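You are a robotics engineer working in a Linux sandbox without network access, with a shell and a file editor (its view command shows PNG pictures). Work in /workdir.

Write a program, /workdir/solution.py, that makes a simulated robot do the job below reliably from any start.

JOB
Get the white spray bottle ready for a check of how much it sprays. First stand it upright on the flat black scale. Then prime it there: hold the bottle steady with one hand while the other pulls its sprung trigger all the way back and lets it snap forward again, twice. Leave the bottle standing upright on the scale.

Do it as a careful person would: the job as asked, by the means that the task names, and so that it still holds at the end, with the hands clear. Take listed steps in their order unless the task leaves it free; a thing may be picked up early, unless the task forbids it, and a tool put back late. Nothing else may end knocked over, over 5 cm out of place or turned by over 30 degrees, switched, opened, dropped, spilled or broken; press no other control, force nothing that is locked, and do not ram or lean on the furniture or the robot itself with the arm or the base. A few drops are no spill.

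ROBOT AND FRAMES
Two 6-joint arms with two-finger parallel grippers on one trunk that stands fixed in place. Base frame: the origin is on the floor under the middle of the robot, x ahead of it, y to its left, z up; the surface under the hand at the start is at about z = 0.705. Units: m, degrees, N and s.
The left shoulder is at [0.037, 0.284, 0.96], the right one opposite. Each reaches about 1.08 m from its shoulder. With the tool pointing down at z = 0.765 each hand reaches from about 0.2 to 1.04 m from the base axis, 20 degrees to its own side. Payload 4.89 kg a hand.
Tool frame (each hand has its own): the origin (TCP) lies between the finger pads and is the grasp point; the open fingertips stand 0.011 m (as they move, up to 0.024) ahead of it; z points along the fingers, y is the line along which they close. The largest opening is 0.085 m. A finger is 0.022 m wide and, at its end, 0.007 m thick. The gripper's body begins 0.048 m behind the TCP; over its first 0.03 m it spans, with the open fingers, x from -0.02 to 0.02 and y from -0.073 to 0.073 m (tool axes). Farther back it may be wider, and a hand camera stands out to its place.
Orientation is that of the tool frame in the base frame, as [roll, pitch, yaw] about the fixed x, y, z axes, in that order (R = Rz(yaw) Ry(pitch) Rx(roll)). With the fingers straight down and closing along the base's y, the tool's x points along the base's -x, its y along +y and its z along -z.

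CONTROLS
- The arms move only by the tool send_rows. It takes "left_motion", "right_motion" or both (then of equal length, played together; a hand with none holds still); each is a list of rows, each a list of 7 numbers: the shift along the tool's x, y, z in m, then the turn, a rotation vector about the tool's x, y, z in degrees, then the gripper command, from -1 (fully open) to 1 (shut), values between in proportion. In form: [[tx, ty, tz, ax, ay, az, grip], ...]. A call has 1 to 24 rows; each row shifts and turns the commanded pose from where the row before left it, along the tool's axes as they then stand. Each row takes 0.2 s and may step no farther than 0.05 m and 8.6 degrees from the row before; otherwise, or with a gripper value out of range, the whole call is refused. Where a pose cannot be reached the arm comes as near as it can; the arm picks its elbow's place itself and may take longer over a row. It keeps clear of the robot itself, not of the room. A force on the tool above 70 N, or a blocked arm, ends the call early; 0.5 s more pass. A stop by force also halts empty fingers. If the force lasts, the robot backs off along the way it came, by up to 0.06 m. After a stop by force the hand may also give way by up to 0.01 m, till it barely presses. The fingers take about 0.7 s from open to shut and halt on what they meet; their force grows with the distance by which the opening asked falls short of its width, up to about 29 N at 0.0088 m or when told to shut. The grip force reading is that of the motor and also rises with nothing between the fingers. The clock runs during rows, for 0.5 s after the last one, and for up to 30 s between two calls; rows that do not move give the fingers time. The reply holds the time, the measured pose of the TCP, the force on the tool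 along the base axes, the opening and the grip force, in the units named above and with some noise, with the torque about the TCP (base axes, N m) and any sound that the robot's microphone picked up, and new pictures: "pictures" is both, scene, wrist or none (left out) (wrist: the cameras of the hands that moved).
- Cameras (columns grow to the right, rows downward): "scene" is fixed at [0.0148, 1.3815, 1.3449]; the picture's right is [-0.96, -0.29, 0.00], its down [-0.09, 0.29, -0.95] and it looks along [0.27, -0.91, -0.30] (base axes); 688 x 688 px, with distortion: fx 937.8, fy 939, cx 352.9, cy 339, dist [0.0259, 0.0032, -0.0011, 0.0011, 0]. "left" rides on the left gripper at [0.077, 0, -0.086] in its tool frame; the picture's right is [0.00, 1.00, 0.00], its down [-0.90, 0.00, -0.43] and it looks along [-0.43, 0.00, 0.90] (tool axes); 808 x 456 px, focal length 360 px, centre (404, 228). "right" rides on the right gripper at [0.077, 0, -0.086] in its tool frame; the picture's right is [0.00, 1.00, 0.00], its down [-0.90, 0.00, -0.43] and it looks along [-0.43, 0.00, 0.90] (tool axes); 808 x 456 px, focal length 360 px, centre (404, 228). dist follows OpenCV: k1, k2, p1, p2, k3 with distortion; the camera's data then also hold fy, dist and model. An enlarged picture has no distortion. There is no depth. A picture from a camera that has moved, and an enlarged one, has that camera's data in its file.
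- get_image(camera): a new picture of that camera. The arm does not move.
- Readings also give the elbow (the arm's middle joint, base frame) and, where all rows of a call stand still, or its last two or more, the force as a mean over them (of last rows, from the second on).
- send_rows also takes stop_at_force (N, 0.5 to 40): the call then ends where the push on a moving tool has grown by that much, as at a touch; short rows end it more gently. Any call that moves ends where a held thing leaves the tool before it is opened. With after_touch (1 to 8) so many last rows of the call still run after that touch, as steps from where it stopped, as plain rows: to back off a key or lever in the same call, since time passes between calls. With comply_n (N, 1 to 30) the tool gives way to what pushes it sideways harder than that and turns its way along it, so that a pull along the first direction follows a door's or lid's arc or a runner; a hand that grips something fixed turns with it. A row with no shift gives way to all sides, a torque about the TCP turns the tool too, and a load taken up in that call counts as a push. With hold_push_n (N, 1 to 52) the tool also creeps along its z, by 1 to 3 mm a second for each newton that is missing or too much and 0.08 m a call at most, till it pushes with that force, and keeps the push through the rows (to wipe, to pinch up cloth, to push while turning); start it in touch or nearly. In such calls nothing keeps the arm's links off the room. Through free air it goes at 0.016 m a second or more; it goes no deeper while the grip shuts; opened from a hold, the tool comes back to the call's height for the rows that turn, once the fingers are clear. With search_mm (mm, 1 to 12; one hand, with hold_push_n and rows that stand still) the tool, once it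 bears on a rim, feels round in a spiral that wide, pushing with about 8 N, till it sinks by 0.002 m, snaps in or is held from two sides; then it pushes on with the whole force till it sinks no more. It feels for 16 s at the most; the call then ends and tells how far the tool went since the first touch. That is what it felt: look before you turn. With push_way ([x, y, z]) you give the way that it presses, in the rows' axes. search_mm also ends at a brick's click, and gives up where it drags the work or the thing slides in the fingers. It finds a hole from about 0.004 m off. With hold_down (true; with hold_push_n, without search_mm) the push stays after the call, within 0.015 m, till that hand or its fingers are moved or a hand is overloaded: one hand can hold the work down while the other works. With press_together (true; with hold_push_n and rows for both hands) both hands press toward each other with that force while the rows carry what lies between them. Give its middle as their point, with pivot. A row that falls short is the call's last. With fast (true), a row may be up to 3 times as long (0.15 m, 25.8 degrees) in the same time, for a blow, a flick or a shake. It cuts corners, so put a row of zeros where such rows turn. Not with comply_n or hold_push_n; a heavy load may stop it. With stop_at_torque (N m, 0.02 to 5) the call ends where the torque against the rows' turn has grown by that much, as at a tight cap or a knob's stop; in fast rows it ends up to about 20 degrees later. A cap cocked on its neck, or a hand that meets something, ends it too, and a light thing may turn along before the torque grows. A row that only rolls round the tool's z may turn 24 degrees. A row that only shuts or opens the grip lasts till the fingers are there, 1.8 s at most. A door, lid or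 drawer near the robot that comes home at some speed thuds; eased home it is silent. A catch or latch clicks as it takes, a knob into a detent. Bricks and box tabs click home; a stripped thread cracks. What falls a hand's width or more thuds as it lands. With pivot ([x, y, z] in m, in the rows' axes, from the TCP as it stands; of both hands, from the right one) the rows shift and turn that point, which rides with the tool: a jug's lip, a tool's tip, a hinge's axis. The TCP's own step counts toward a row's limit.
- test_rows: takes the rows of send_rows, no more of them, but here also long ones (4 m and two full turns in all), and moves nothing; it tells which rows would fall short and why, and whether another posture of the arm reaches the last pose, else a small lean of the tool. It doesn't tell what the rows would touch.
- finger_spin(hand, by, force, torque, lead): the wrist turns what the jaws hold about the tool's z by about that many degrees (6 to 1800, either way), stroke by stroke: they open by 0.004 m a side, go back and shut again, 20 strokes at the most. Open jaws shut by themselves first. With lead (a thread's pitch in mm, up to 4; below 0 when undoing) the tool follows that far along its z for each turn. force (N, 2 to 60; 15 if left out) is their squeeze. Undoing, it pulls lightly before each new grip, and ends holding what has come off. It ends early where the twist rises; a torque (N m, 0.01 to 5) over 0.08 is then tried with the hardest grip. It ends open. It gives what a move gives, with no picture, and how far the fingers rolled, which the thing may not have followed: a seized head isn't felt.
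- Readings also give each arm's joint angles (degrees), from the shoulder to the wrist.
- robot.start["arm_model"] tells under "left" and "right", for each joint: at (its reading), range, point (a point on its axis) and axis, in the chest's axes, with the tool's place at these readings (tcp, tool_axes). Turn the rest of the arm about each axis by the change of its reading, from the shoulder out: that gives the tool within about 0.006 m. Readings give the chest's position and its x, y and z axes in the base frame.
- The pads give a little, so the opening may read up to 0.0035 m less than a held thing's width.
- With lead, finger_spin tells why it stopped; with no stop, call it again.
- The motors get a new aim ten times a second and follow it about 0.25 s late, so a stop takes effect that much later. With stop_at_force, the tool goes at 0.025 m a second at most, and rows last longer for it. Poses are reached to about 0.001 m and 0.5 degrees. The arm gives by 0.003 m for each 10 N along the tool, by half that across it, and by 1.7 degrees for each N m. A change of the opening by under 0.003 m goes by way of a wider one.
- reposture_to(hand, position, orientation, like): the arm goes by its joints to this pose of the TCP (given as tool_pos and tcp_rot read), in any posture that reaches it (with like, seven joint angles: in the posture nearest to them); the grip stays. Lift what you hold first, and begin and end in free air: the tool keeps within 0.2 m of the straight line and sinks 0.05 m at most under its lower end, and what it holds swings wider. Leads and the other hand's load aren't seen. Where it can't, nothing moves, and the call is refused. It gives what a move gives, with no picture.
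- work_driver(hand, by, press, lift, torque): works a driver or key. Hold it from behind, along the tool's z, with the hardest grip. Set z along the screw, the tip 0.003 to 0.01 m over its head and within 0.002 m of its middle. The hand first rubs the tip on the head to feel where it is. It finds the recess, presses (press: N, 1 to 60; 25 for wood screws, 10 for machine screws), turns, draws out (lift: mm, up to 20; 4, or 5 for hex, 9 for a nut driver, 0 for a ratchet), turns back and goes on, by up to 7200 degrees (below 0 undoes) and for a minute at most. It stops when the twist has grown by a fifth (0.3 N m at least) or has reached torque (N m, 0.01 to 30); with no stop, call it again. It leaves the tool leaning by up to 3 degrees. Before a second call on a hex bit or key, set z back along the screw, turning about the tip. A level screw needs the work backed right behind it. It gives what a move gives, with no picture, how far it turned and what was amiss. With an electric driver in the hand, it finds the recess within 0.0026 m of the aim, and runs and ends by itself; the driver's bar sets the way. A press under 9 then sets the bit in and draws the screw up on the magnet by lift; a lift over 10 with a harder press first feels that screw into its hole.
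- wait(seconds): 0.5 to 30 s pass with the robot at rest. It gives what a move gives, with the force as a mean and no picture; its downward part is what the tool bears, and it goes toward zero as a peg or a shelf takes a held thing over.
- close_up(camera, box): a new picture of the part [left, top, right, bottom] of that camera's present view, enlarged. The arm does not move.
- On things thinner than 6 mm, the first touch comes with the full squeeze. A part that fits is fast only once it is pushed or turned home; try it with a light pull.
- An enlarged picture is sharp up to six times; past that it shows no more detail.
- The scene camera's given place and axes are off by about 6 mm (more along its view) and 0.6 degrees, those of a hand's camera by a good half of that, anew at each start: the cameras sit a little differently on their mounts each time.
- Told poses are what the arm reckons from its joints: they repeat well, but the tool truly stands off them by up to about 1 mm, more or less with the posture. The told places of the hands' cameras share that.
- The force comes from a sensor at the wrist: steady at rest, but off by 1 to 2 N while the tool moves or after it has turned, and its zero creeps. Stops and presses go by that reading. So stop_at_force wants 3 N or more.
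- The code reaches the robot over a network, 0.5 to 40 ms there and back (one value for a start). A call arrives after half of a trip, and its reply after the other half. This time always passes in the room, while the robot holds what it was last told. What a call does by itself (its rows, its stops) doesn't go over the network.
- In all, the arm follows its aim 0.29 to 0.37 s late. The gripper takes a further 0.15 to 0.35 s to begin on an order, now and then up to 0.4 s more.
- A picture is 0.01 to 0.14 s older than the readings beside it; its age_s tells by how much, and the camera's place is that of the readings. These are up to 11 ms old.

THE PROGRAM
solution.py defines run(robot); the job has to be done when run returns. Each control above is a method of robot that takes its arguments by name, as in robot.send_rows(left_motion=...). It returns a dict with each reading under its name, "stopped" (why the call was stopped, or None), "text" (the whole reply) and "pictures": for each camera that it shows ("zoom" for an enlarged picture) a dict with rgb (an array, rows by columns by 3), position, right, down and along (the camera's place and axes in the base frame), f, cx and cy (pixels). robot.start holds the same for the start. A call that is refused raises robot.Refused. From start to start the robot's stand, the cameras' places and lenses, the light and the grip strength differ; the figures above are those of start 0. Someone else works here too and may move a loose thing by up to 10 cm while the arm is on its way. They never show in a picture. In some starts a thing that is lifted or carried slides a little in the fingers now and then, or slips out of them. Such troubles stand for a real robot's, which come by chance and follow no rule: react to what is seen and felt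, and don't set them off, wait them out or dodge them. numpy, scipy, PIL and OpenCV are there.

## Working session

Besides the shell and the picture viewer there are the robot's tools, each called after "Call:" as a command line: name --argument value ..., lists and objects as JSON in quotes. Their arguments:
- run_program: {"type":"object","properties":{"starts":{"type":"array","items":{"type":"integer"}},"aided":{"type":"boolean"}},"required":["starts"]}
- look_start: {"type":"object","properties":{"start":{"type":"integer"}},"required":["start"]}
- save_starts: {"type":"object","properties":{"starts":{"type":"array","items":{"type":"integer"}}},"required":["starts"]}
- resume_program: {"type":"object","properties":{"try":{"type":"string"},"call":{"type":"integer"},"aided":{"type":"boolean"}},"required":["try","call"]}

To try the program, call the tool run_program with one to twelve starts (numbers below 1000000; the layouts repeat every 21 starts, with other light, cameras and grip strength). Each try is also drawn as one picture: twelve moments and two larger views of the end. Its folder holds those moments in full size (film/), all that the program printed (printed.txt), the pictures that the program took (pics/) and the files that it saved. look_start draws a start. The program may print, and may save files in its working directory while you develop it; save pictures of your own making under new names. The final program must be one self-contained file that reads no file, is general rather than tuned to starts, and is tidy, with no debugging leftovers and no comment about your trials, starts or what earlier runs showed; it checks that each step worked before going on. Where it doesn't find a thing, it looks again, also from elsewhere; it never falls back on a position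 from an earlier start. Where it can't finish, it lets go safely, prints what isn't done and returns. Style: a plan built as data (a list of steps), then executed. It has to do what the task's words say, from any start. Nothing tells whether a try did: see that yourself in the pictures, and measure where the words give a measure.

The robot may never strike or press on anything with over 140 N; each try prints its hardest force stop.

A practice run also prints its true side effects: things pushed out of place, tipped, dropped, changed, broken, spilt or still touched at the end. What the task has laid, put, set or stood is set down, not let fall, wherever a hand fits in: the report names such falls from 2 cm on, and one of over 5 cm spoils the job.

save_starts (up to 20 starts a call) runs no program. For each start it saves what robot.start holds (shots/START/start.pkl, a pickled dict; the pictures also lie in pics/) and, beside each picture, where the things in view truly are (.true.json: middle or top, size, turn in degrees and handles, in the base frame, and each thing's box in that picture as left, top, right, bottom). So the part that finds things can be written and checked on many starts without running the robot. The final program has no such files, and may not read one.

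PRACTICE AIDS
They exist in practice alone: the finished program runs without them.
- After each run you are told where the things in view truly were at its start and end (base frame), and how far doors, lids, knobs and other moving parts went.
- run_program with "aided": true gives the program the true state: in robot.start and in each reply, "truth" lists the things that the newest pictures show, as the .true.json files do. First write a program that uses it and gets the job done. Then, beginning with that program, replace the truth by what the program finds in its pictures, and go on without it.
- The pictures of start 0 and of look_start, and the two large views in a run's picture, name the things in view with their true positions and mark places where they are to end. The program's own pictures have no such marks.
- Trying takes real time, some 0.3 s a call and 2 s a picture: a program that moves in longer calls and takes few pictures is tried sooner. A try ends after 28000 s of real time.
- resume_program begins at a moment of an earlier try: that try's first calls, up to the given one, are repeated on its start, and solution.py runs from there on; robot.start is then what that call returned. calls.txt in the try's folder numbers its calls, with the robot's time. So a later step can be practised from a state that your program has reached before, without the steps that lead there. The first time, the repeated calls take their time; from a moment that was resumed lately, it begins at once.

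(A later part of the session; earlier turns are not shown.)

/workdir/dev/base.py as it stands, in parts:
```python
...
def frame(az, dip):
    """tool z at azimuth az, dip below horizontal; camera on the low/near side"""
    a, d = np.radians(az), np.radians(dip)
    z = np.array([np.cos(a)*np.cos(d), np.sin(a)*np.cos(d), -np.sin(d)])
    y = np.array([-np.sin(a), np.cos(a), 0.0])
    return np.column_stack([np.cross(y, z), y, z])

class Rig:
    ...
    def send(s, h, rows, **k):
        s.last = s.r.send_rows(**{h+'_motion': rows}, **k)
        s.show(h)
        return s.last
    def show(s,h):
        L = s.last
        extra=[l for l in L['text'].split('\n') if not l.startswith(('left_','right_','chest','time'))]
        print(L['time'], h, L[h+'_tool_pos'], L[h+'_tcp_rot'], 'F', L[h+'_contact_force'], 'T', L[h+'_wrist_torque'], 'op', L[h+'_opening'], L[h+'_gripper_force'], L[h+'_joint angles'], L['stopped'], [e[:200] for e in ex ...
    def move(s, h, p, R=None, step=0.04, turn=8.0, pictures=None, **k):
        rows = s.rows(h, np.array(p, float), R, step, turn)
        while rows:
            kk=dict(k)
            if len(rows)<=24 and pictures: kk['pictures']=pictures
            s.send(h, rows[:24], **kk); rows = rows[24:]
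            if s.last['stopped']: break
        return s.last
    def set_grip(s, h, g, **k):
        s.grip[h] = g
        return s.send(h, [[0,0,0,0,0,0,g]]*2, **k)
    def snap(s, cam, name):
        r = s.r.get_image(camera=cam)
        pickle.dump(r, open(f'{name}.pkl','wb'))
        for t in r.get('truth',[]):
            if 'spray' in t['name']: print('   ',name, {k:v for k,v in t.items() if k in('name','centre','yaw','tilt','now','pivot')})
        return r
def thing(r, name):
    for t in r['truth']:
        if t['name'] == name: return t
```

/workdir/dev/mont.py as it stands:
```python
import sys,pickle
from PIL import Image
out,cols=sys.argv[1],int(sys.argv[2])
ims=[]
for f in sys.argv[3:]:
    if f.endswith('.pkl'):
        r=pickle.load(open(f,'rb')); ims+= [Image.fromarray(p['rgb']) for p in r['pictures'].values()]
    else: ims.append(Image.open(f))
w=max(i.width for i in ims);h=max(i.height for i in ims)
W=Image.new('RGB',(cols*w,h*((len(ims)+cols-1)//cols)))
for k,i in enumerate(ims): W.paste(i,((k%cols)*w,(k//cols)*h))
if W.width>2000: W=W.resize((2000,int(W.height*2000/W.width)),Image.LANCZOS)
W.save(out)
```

View /workdir/pics/a.png

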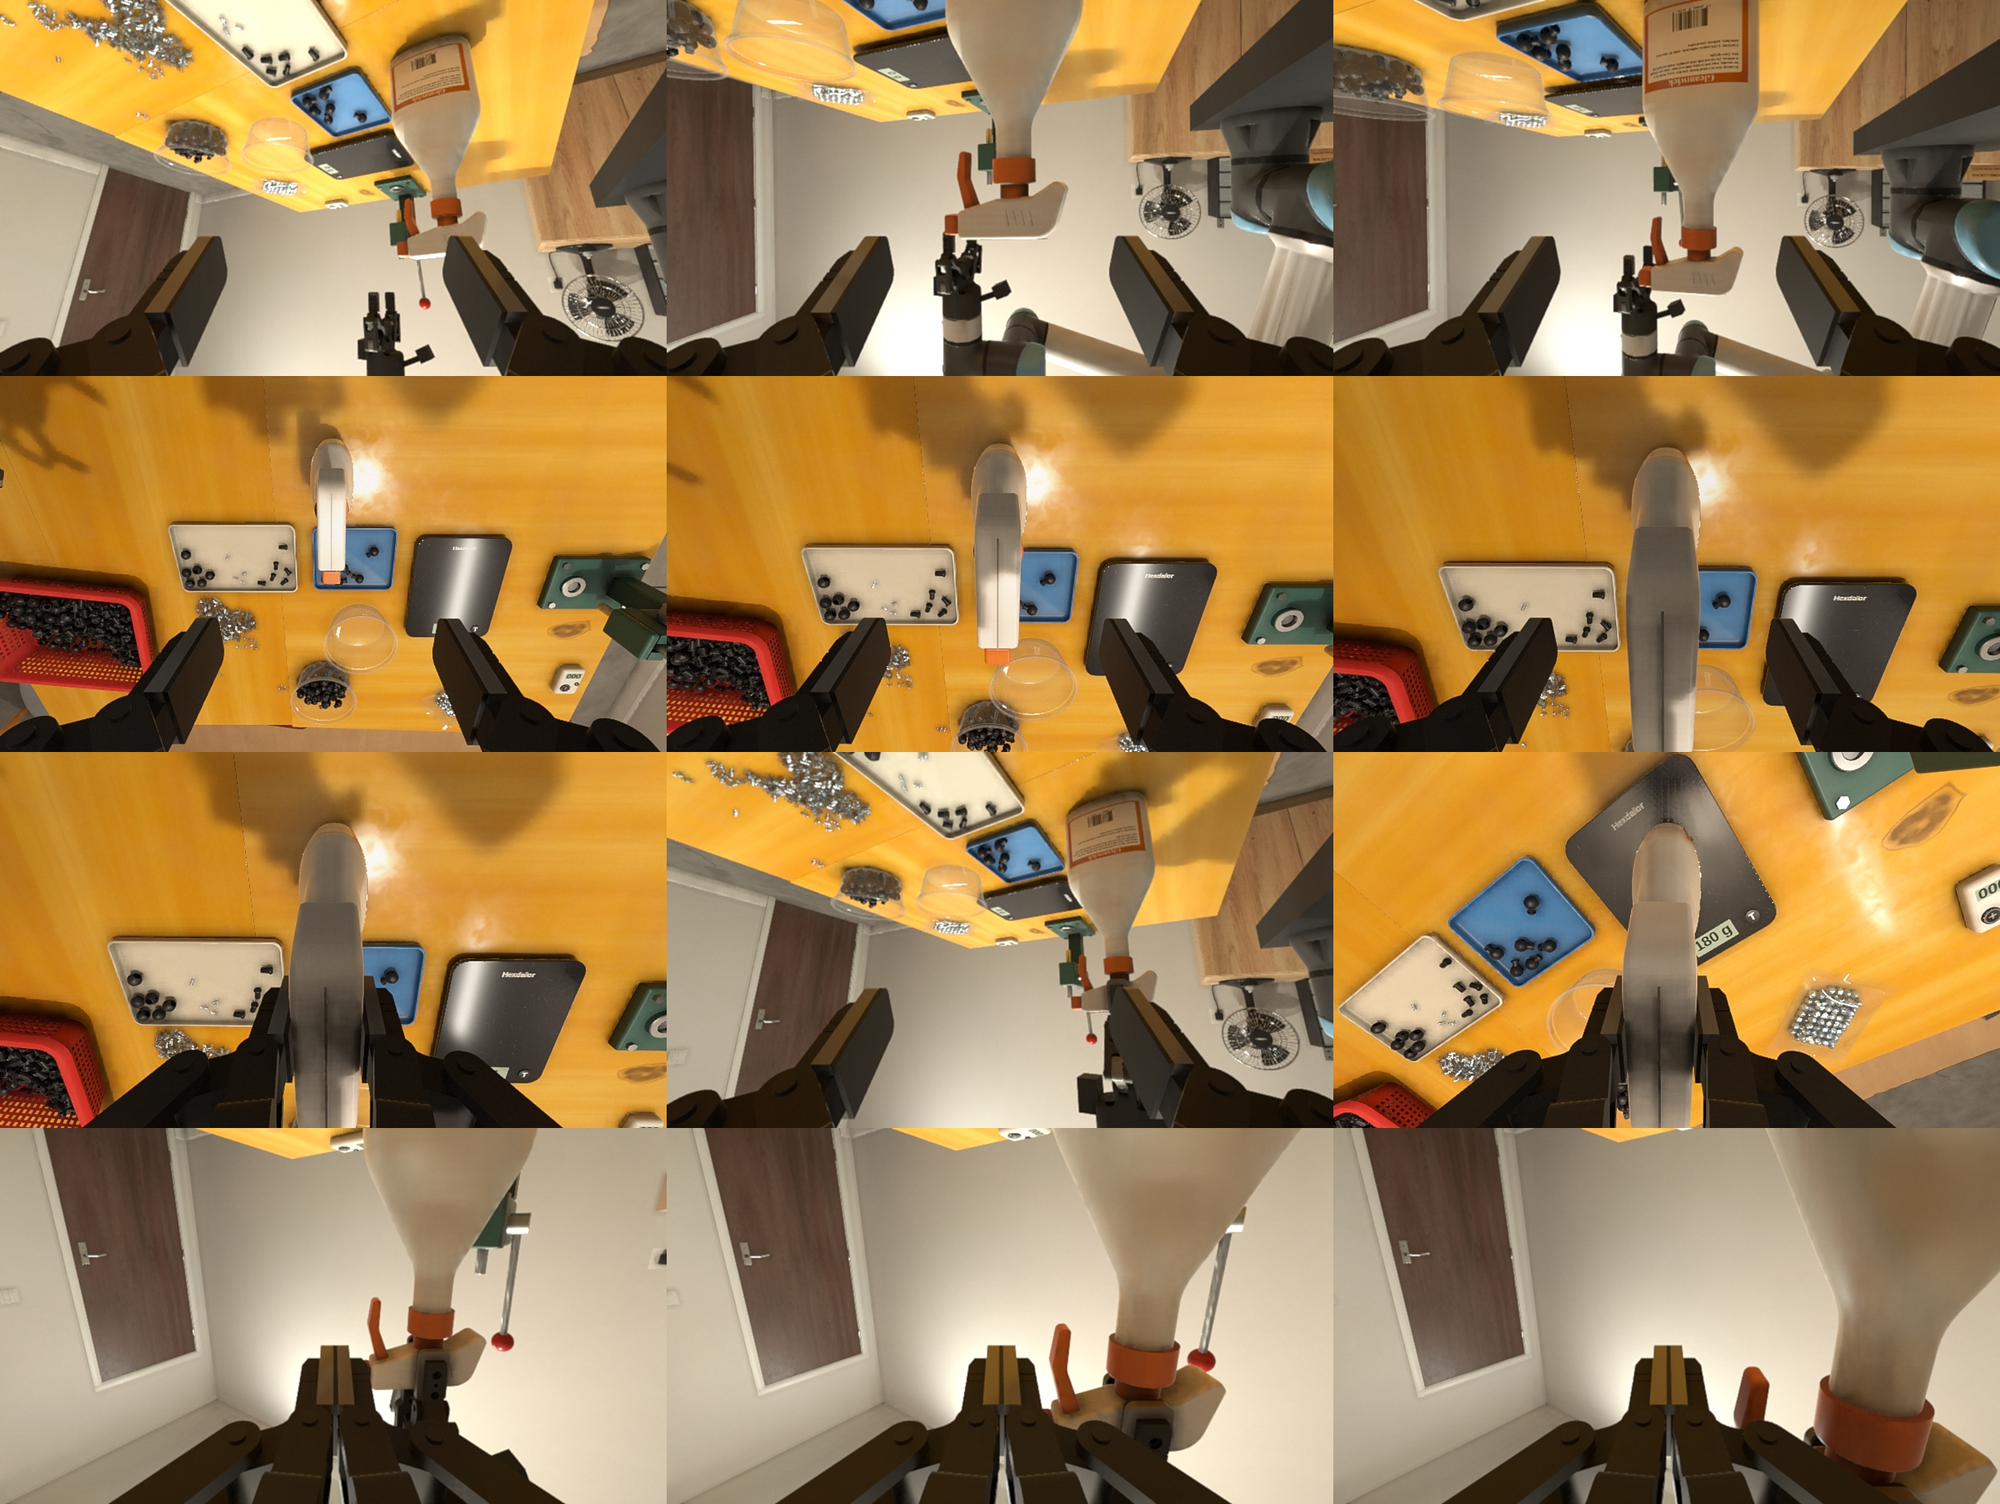

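View /workdir/runs/003_start9/film.png

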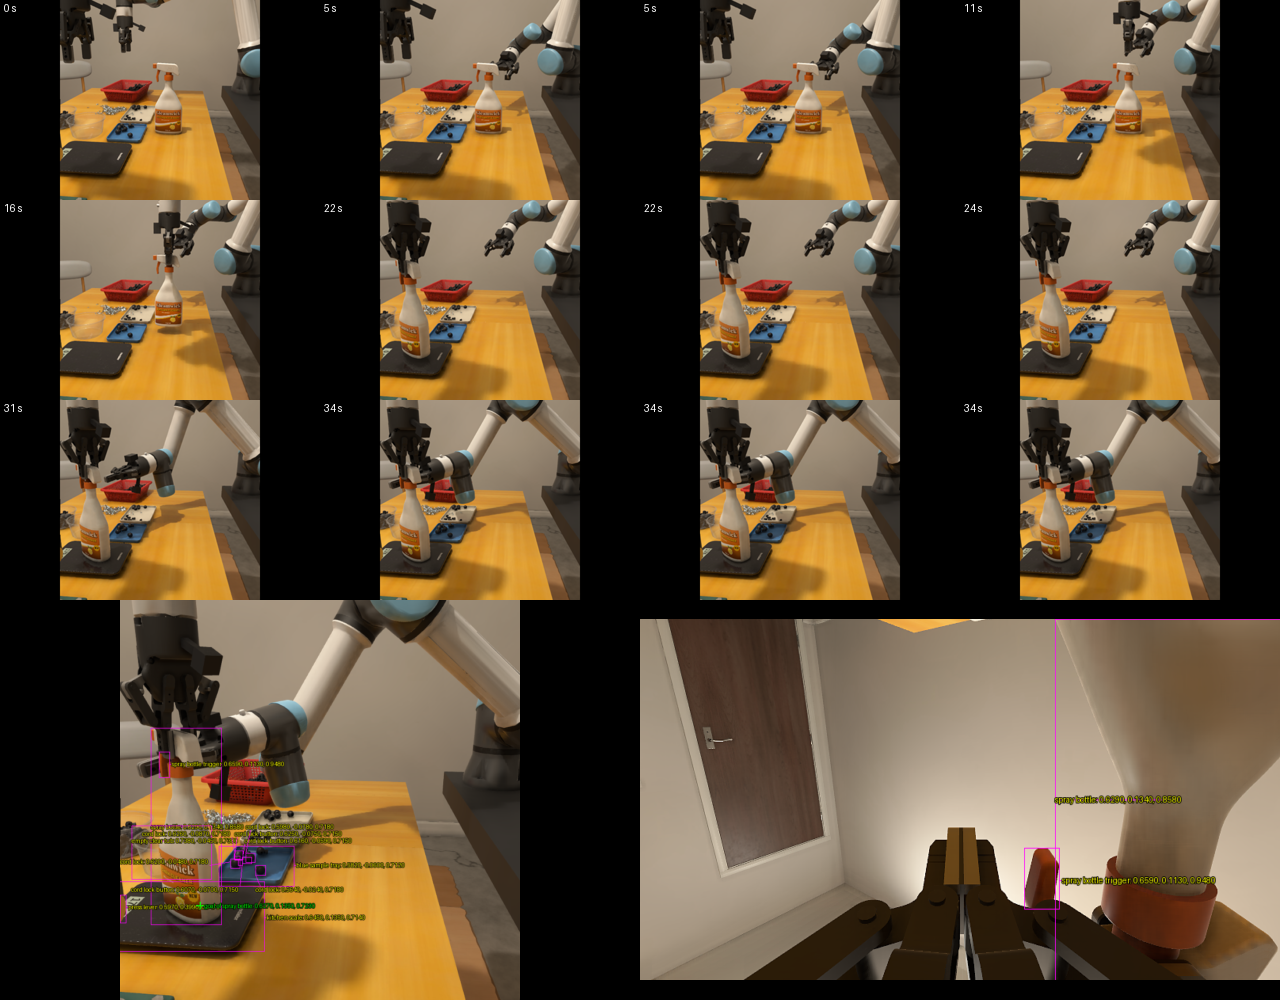

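```bash
cd /workdir && tail -5 runs/003_start9/calls.txt | cut -c1-200; sed -i "s/if not l.startswith(('left_','right_','chest','time'))/if not l.startswith(('left_','right_','chest','time','left joints','right joints','stopped'))/" dev/base.py; cat > dev/e2.py <<'E'
def run(robot):
    g = Rig(robot)
    g.send('left', [[0,0,0.002,0,0,0,1]]+[[0,0,0,0,0,0,1]]*3)
    g.send('right', [[0,0.008,0,0,0,0,1]]+[[0,0,0,0,0,0,1]]*2)
    for i in range(18):
        r=g.send('right', [[0,0.002,0,0,0,0,1]]+[[0,0,0,0,0,0,1]]*2)
        g.show('left')
        g.snap('right',f'p{i}')
        if np.linalg.norm(r['right_contact_force'])>30: break
    g.snap('scene','s')
    g.send('right', [[0,-0.05,0,0,0,0,1]])
    g.show('left')
    g.snap('right',f'q')
E
cat dev/base.py dev/e2.py > solution.py
```

```text
30 32.3 s send_rows
31 32.4 s get_image
32 34.0 s send_rows
33 34.0 s get_image
34 34.0 s get_image
```

Call:
resume_program --try "003_start9" --call 34 --aided true

```text
start 9: the program ran to its end; ended at 60 s after 39 calls; force stops 0; side effects: spray is still touched; picture: runs/004_start9/film.png
truly, at the start (base frame, m): spray bottle middle [0.433, -0.1, 0.84], turned -180.0 degrees; kitchen scale pan top [0.627, 0.135, 0.723], turned 90.0 degrees; spray bottle trigger middle [0.469, -0.1, 0.93], turned to -0.0 degrees (shut 0.0, open 20.0); press lever middle [0.597, 0.399, 0.947], turned to -0.0 degrees (shut 0.0, open 110.0); press ram middle [0.63, 0.35, 0.86], slid to -0.0 (shut 0.0, open 0.048); lock barrel middle [0.632, -0.369, 0.717], turned -155.0 degrees; lock barrel middle [0.63, -0.346, 0.717], turned 43.0 degrees; lock barrel middle [0.609, -0.371, 0.716], turned -9.0 degrees; lock barrel middle [0.614, -0.328, 0.717], turned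 -152.0 degrees; lock barrel middle [0.603, -0.35, 0.716], turned 108.0 degrees; lock barrel middle [0.572, -0.364, 0.717], turned -129.0 degrees; kitchen scale middle [0.645, 0.135, 0.714], turned 90.0 degrees; kitchen scale tare button middle [0.731, 0.19, 0.724], slid to -0.0 (shut 0.0, open 0.002); white parts tray middle [0.582, -0.275, 0.712], turned 90.0 degrees; lock plunger middle [0.632, -0.234, 0.714], turned 177.0 degrees; lock plunger middle [0.619, -0.212, 0.714], turned -112.0 degrees
truly, at the end (base frame, m): spray bottle middle [0.629, 0.133, 0.858], turned 145.0 degrees; kitchen scale pan top [0.627, 0.135, 0.723], turned 90.0 degrees; spray bottle trigger middle [0.659, 0.112, 0.948], turned to -0.0 degrees (shut 0.0, open 20.0); kitchen scale middle [0.645, 0.135, 0.714], turned 90.0 degrees; kitchen scale tare button middle [0.731, 0.19, 0.724], slid to -0.0 (shut 0.0, open 0.002); press ram middle [0.63, 0.35, 0.86], slid to -0.0 (shut 0.0, open 0.048); empty clear tub middle [0.738, -0.045, 0.738], turned 90.0 degrees; cord lock middle [0.62, -0.048, 0.718], turned -20.0 degrees; press lever middle [0.597, 0.399, 0.947], turned to -0.0 degrees (shut 0.0, open 110.0); cord lock button middle [0.616, -0.059, 0.715], slid to -0.0 (shut 0.0, open 0.004); cord lock middle [0.564, -0.024, 0.718], turned 40.0 degrees; cord lock button middle [0.572, -0.033, 0.715], slid to -0.0 (shut 0.0, open 0.004); cord lock button middle [0.625, -0.075, 0.715], slid to -0.0 (shut 0.0, open 0.004); cord lock button middle [0.607, -0.07, 0.715], slid to -0.0 (shut 0.0, open 0.004); cord lock middle [0.626, -0.087, 0.718], turned -175.0 degrees; cord lock middle [0.598, -0.078, 0.718], turned 130.0 degrees
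truly, parts that move: spray bottle trigger turns from 0 (shut) to 20 (open) degrees: -0 at the start, -0 to 20 on the way, -0 at the end; press lever turns from 0 (shut) to 110 (open) degrees: -0 at the start, -0 to -0 on the way, -0 at the end; press ram slides from 0 (shut) to 48 (open) mm: -0 at the start, -0 to -0 on the way, -0 at the end; kitchen scale tare button slides from 0 (shut) to 2 (open) mm: -0 at the start, -0 to -0 on the way, -0 at the end; cord lock button slides from 0 (shut) to 4 (open) mm: -0 at the start, -0 to -0 on the way, -0 at the end
 'yaw': 145.0, 'tilt': 1}
    p13 {'name': 'spray bottle trigger', 'centre': [0.648, 0.12, 0.948], 'pivot': [0.651, 0.117, 0.971], 'now': 20.0}
56.4 right [0.6617, 0.1101, 0.9323] [179.4, 80.0, -125.9] F [19.1, -15.4, -4.0] T [0.06, 0.14, 0.24] op 0.0 26.3 [22.4, 53.0, 0.0, 96.9, 228.0, 58.2, -6.2] None []
56.4 left [0.6224, 0.1377, 0.9817] [-179.7, -0.8, 144.7] F [-17.9, 13.4, 3.2] T [0.22, 0.35, -0.13] op 0.0239 32.1 [14.4, 20.6, 0.0, 89.2, 108.9, 90.1, -21.0] None []
    p14 {'name': 'spray bottle', 'centre': [0.623, 0.138, 0.858], 'yaw': 145.0, 'tilt': 1}
    p14 {'name': 'spray bottle trigger', 'centre': [0.647, 0.12, 0.948], 'pivot': [0.65, 0.118, 0.971], 'now': 20.0}
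57.7 right [0.661, 0.1107, 0.932] [179.2, 79.9, -126.2] F [21.2, -16.6, -3.7] T [0.02, 0.2, 0.25] op 0.0 25.9 [22.4, 53.0, 0.0, 96.9, 228.1, 58.3, -6.1] None []
57.7 left [0.6219, 0.138, 0.9815] [-179.7, -0.9, 144.6] F [-20.4, 14.4, 4.1] T [0.26, 0.36, -0.17] op 0.0239 32.4 [14.4, 20.6, 0.0, 89.2, 108.8, 90.1, -21.0] None []
    p15 {'name': 'spray bottle', 'centre': [0.622, 0.139, 0.858], 'yaw': 145.0, 'tilt': 1}
    p15 {'name': 'spray bottle trigger', 'centre': [0.646, 0.121, 0.948], 'pivot': [0.65, 0.118, 0.971], 'now': 20.0}
58.9 right [0.6603, 0.1113, 0.9322] [179.0, 79.9, -126.4] F [23.8, -18.9, -3.9] T [0.07, 0.2, 0.34] op 0.0 25.5 [22.5, 53.0, 0.0, 97.0, 228.1, 58.5, -6.1] None []
58.9 left [0.6211, 0.1385, 0.9816] [-179.8, -1.1, 144.6] F [-22.2, 16.3, 4.6] T [0.27, 0.41, -0.19] op 0.0239 31.9 [14.4, 20.5, 0.0, 89.2, 108.6, 90.2, -21.0] None []
    p16 {'name': 'spray bottle', 'centre': [0.621, 0.139, 0.858], 'yaw': 145.0, 'tilt': 1}
    p16 {'name': 'spray bottle trigger', 'centre': [0.646, 0.121, 0.948], 'pivot': [0.649, 0.119, 0.971], 'now': 20.0}
    s {'name': 'spray bottle', 'centre': [0.621, 0.139, 0.858], 'yaw': 145.0, 'tilt': 1}
    s {'name': 'spray bottle trigger', 'centre': [0.646, 0.121, 0.948], 'pivot': [0.649, 0.119, 0.971], 'now': 20.0}
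59.8 right [0.6922, 0.0906, 0.9342] [-179.5, 80.1, -124.2] F [-1.3, -1.9, -0.2] T [0.02, 0.01, 0.08] op 0.0 25.8 [19.2, 53.9, 0.0, 94.1, 225.8, 54.6, -7.2] None []
59.8 left [0.6269, 0.1343, 0.9813] [-179.7, 0.1, 144.9] F [0.6, -0.6, -0.6] T [0.09, 0.07, -0.01] op 0.0239 32.1 [14.4, 20.9, 0.0, 89.0, 109.9, 89.7, -20.7] None []
    q {'name': 'spray bottle', 'centre': [0.629, 0.133, 0.858], 'yaw': 145.0, 'tilt': 0}
    q {'name': 'spray bottle trigger', 'centre': [0.659, 0.112, 0.948], 'pivot': [0.655, 0.115, 0.971], 'now': -0.0}
```

```bash
cd /workdir && cat runs/004_start9/printed.txt | sed -E 's/ op ([0-9.]+) [0-9.]+ \[[^]]*\]/ \1/; s/None \[\]//' | grep -v "'spray bottle'" | sed -E "s/\{'name.*'pivot'/pivot/" | grep -v " left \[" | paste - - | cut -c1-220; cd runs/004_start9;  python3 ../../dev/mont.py ../../pics/a.png 3 p0.pkl p4.pkl p8.pkl p12.pkl p16.pkl q.pkl; grep -i sound printed.txt; python3 -c "
import pickle;print(pickle.load(open('q.pkl','rb')).keys())"
```

```text
36.9 right [0.68, 0.0983, 0.9349] [-178.4, 80.2, -123.6] F [-1.1, -1.7, 0.2] T [-0.02, 0.03, 0.1] 0.0 	38.9 right [0.678, 0.1002, 0.9345] [-178.4, 80.2, -123.6] F [-0.7, -1.2, 0.2] T [-0.03, 0.03, 0.09] 0.0 
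    p0 pivot: [0.656, 0.115, 0.971], 'now': -0.0}	40.1 right [0.676, 0.1011, 0.9347] [-178.6, 80.3, -123.8] F [0.6, -3.7, 0.8] T [-0.02, 0.06, 0.16] 0.0 
    p1 pivot: [0.656, 0.115, 0.971], 'now': -0.0}	41.4 right [0.675, 0.1012, 0.9346] [-178.8, 80.3, -124.0] F [3.4, -5.9, 0.4] T [-0.05, 0.13, 0.26] 0.0 
    p2 pivot: [0.655, 0.115, 0.971], 'now': -0.0}	42.6 right [0.6741, 0.1019, 0.9343] [-178.9, 80.2, -124.1] F [3.3, -7.3, -0.5] T [-0.01, 0.09, 0.17] 0.0 
    p3 pivot: [0.654, 0.116, 0.971], 'now': 1.6}	43.9 right [0.6727, 0.1027, 0.9339] [-179.0, 80.2, -124.2] F [5.1, -7.0, -1.0] T [0.01, 0.09, 0.22] 0.0 
    p4 pivot: [0.654, 0.116, 0.971], 'now': 4.4}	45.2 right [0.6713, 0.104, 0.9332] [-179.0, 80.1, -124.3] F [5.7, -7.9, -2.3] T [0.01, 0.08, 0.21] 0.0 
    p5 pivot: [0.654, 0.116, 0.971], 'now': 7.2}	46.4 right [0.6697, 0.1048, 0.9329] [-179.1, 80.1, -124.3] F [6.3, -7.9, -2.0] T [-0.03, 0.11, 0.19] 0.0 
    p6 pivot: [0.654, 0.116, 0.971], 'now': 9.9}	47.7 right [0.6686, 0.1058, 0.9327] [-179.1, 80.1, -124.4] F [6.5, -9.1, -2.6] T [0.01, 0.07, 0.22] 0.0 None ['heard: click']
    p7 pivot: [0.654, 0.116, 0.971], 'now': 12.6}	48.9 right [0.667, 0.1069, 0.9325] [-179.1, 80.1, -124.4] F [7.3, -9.7, -3.9] T [0.02, 0.07, 0.26] 0.0 
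    p8 pivot: [0.653, 0.116, 0.971], 'now': 15.5}	50.2 right [0.6654, 0.1076, 0.9323] [-179.2, 80.1, -124.5] F [9.1, -9.2, -4.6] T [0.03, 0.08, 0.32] 0.0 
    p9 pivot: [0.653, 0.116, 0.971], 'now': 18.5}	51.4 right [0.6647, 0.1087, 0.9322] [-179.3, 80.1, -124.6] F [9.3, -10.7, -4.2] T [0.04, 0.08, 0.3] 0.0 
    p10 pivot: [0.653, 0.117, 0.971], 'now': 20.0}	52.7 right [0.664, 0.109, 0.9321] [179.9, 80.0, -125.2] F [11.6, -11.8, -4.3] T [0.07, 0.05, 0.21] 0.0 
    p11 pivot: [0.652, 0.117, 0.971], 'now': 20.0}	53.9 right [0.6633, 0.1094, 0.9321] [179.7, 80.0, -125.5] F [15.1, -13.1, -3.7] T [0.05, 0.14, 0.32] 0.0 
    p12 pivot: [0.652, 0.117, 0.971], 'now': 20.0}	55.2 right [0.6624, 0.1096, 0.9322] [179.5, 80.0, -125.7] F [16.5, -13.8, -4.4] T [0.08, 0.11, 0.27] 0.0 
    p13 pivot: [0.651, 0.117, 0.971], 'now': 20.0}	56.4 right [0.6617, 0.1101, 0.9323] [179.4, 80.0, -125.9] F [19.1, -15.4, -4.0] T [0.06, 0.14, 0.24] 0.0 
    p14 pivot: [0.65, 0.118, 0.971], 'now': 20.0}	57.7 right [0.661, 0.1107, 0.932] [179.2, 79.9, -126.2] F [21.2, -16.6, -3.7] T [0.02, 0.2, 0.25] 0.0 
    p15 pivot: [0.65, 0.118, 0.971], 'now': 20.0}	58.9 right [0.6603, 0.1113, 0.9322] [179.0, 79.9, -126.4] F [23.8, -18.9, -3.9] T [0.07, 0.2, 0.34] 0.0 
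    p16 pivot: [0.649, 0.119, 0.971], 'now': 20.0}	    s pivot: [0.649, 0.119, 0.971], 'now': 20.0}
59.8 right [0.6922, 0.0906, 0.9342] [-179.5, 80.1, -124.2] F [-1.3, -1.9, -0.2] T [0.02, 0.01, 0.08] 0.0 	    q pivot: [0.655, 0.115, 0.971], 'now': -0.0}
dict_keys(['stopped', 'text', 'taken', 'truth', 'pictures'])
```

View /workdir/pics/a.png

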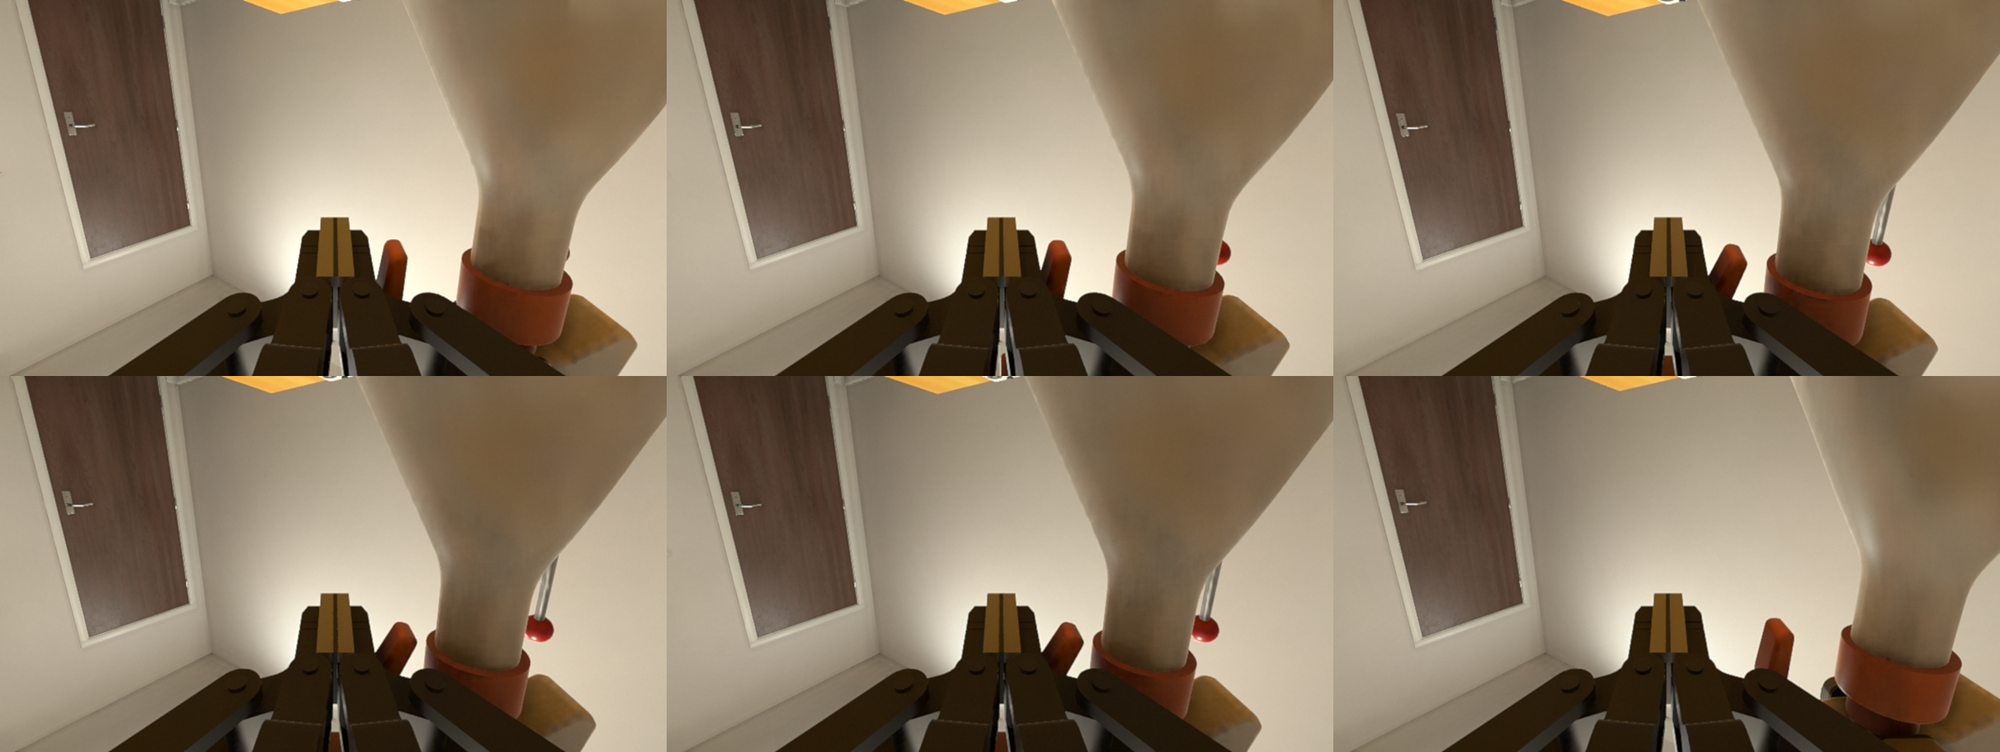

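```bash
cd /workdir && cat > dev/e3.py <<'E'
import builtins
LOG=open('log.txt','w')
def print(*a): builtins.print(*a,file=LOG,flush=True)
def bot(g):
    b=thing(g.last,'spray bottle')
    if b is None: return None,None
    a=np.radians(b['yaw']+180)
    print('    bottle',b['centre'],b['yaw'],b['tilt'],b['foot_top_z'], 'pan',(thing(g.last,'kitchen scale pan') or {}).get('top'))
    return np.array([b['centre'][0]-0.003*np.cos(a), b['centre'][1]-0.003*np.sin(a), 0.705]), (b['yaw']+360)%360-180
def run(robot):
    g = Rig(robot)
    pan = np.array(thing(robot.start, 'kitchen scale pan')['top'])
    B,yaw=bot(g)
    g.move('right', [0.52,-0.42,1.0], frame(55, 40))
    B,yaw=bot(g)
    for h in (0.42,0.36,0.32,0.32):
        g.move('left', B+[0,0,h], frame(yaw, 90))
        B,yaw=bot(g)
    g.snap('left','l0'); g.snap('right','r0'); g.snap('scene','s0')
    g.move('left', B+[0,0,0.256], frame(yaw, 90), step=0.02)
    bot(g)
    g.set_grip('left', 1.0); bot(g)
    g.move('left', B+[0,0,0.256+0.032], step=0.008); bot(g)
    pan = np.array(thing(g.last, 'kitchen scale pan')['top'])
    for p,y in (([B[0], (pan[1]+B[1])/2],0),([B[0], pan[1]],0),([(B[0]+pan[0])/2, pan[1]],0),(pan[:2],0),(pan[:2],-35)):
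        r=g.move('left', [*p, B[2]+0.256+0.032], frame(y,90),step=0.02); bot(g)
        if r['stopped'] or r['left_opening']<0.015:
            g.last=robot.wait(seconds=1.0); g.show('left'); bot(g)
            g.snap('left','l1'); g.snap('right','r1'); g.snap('scene','s1')
            return
    g.move('left', pan+[0,0,0.25], step=0.002, stop_at_force=7); bot(g)
    g.snap('left','l1'); g.snap('right','r1'); g.snap('scene','s1')
E
cat dev/base.py dev/e3.py > solution.py
```

```text
(no output)
```

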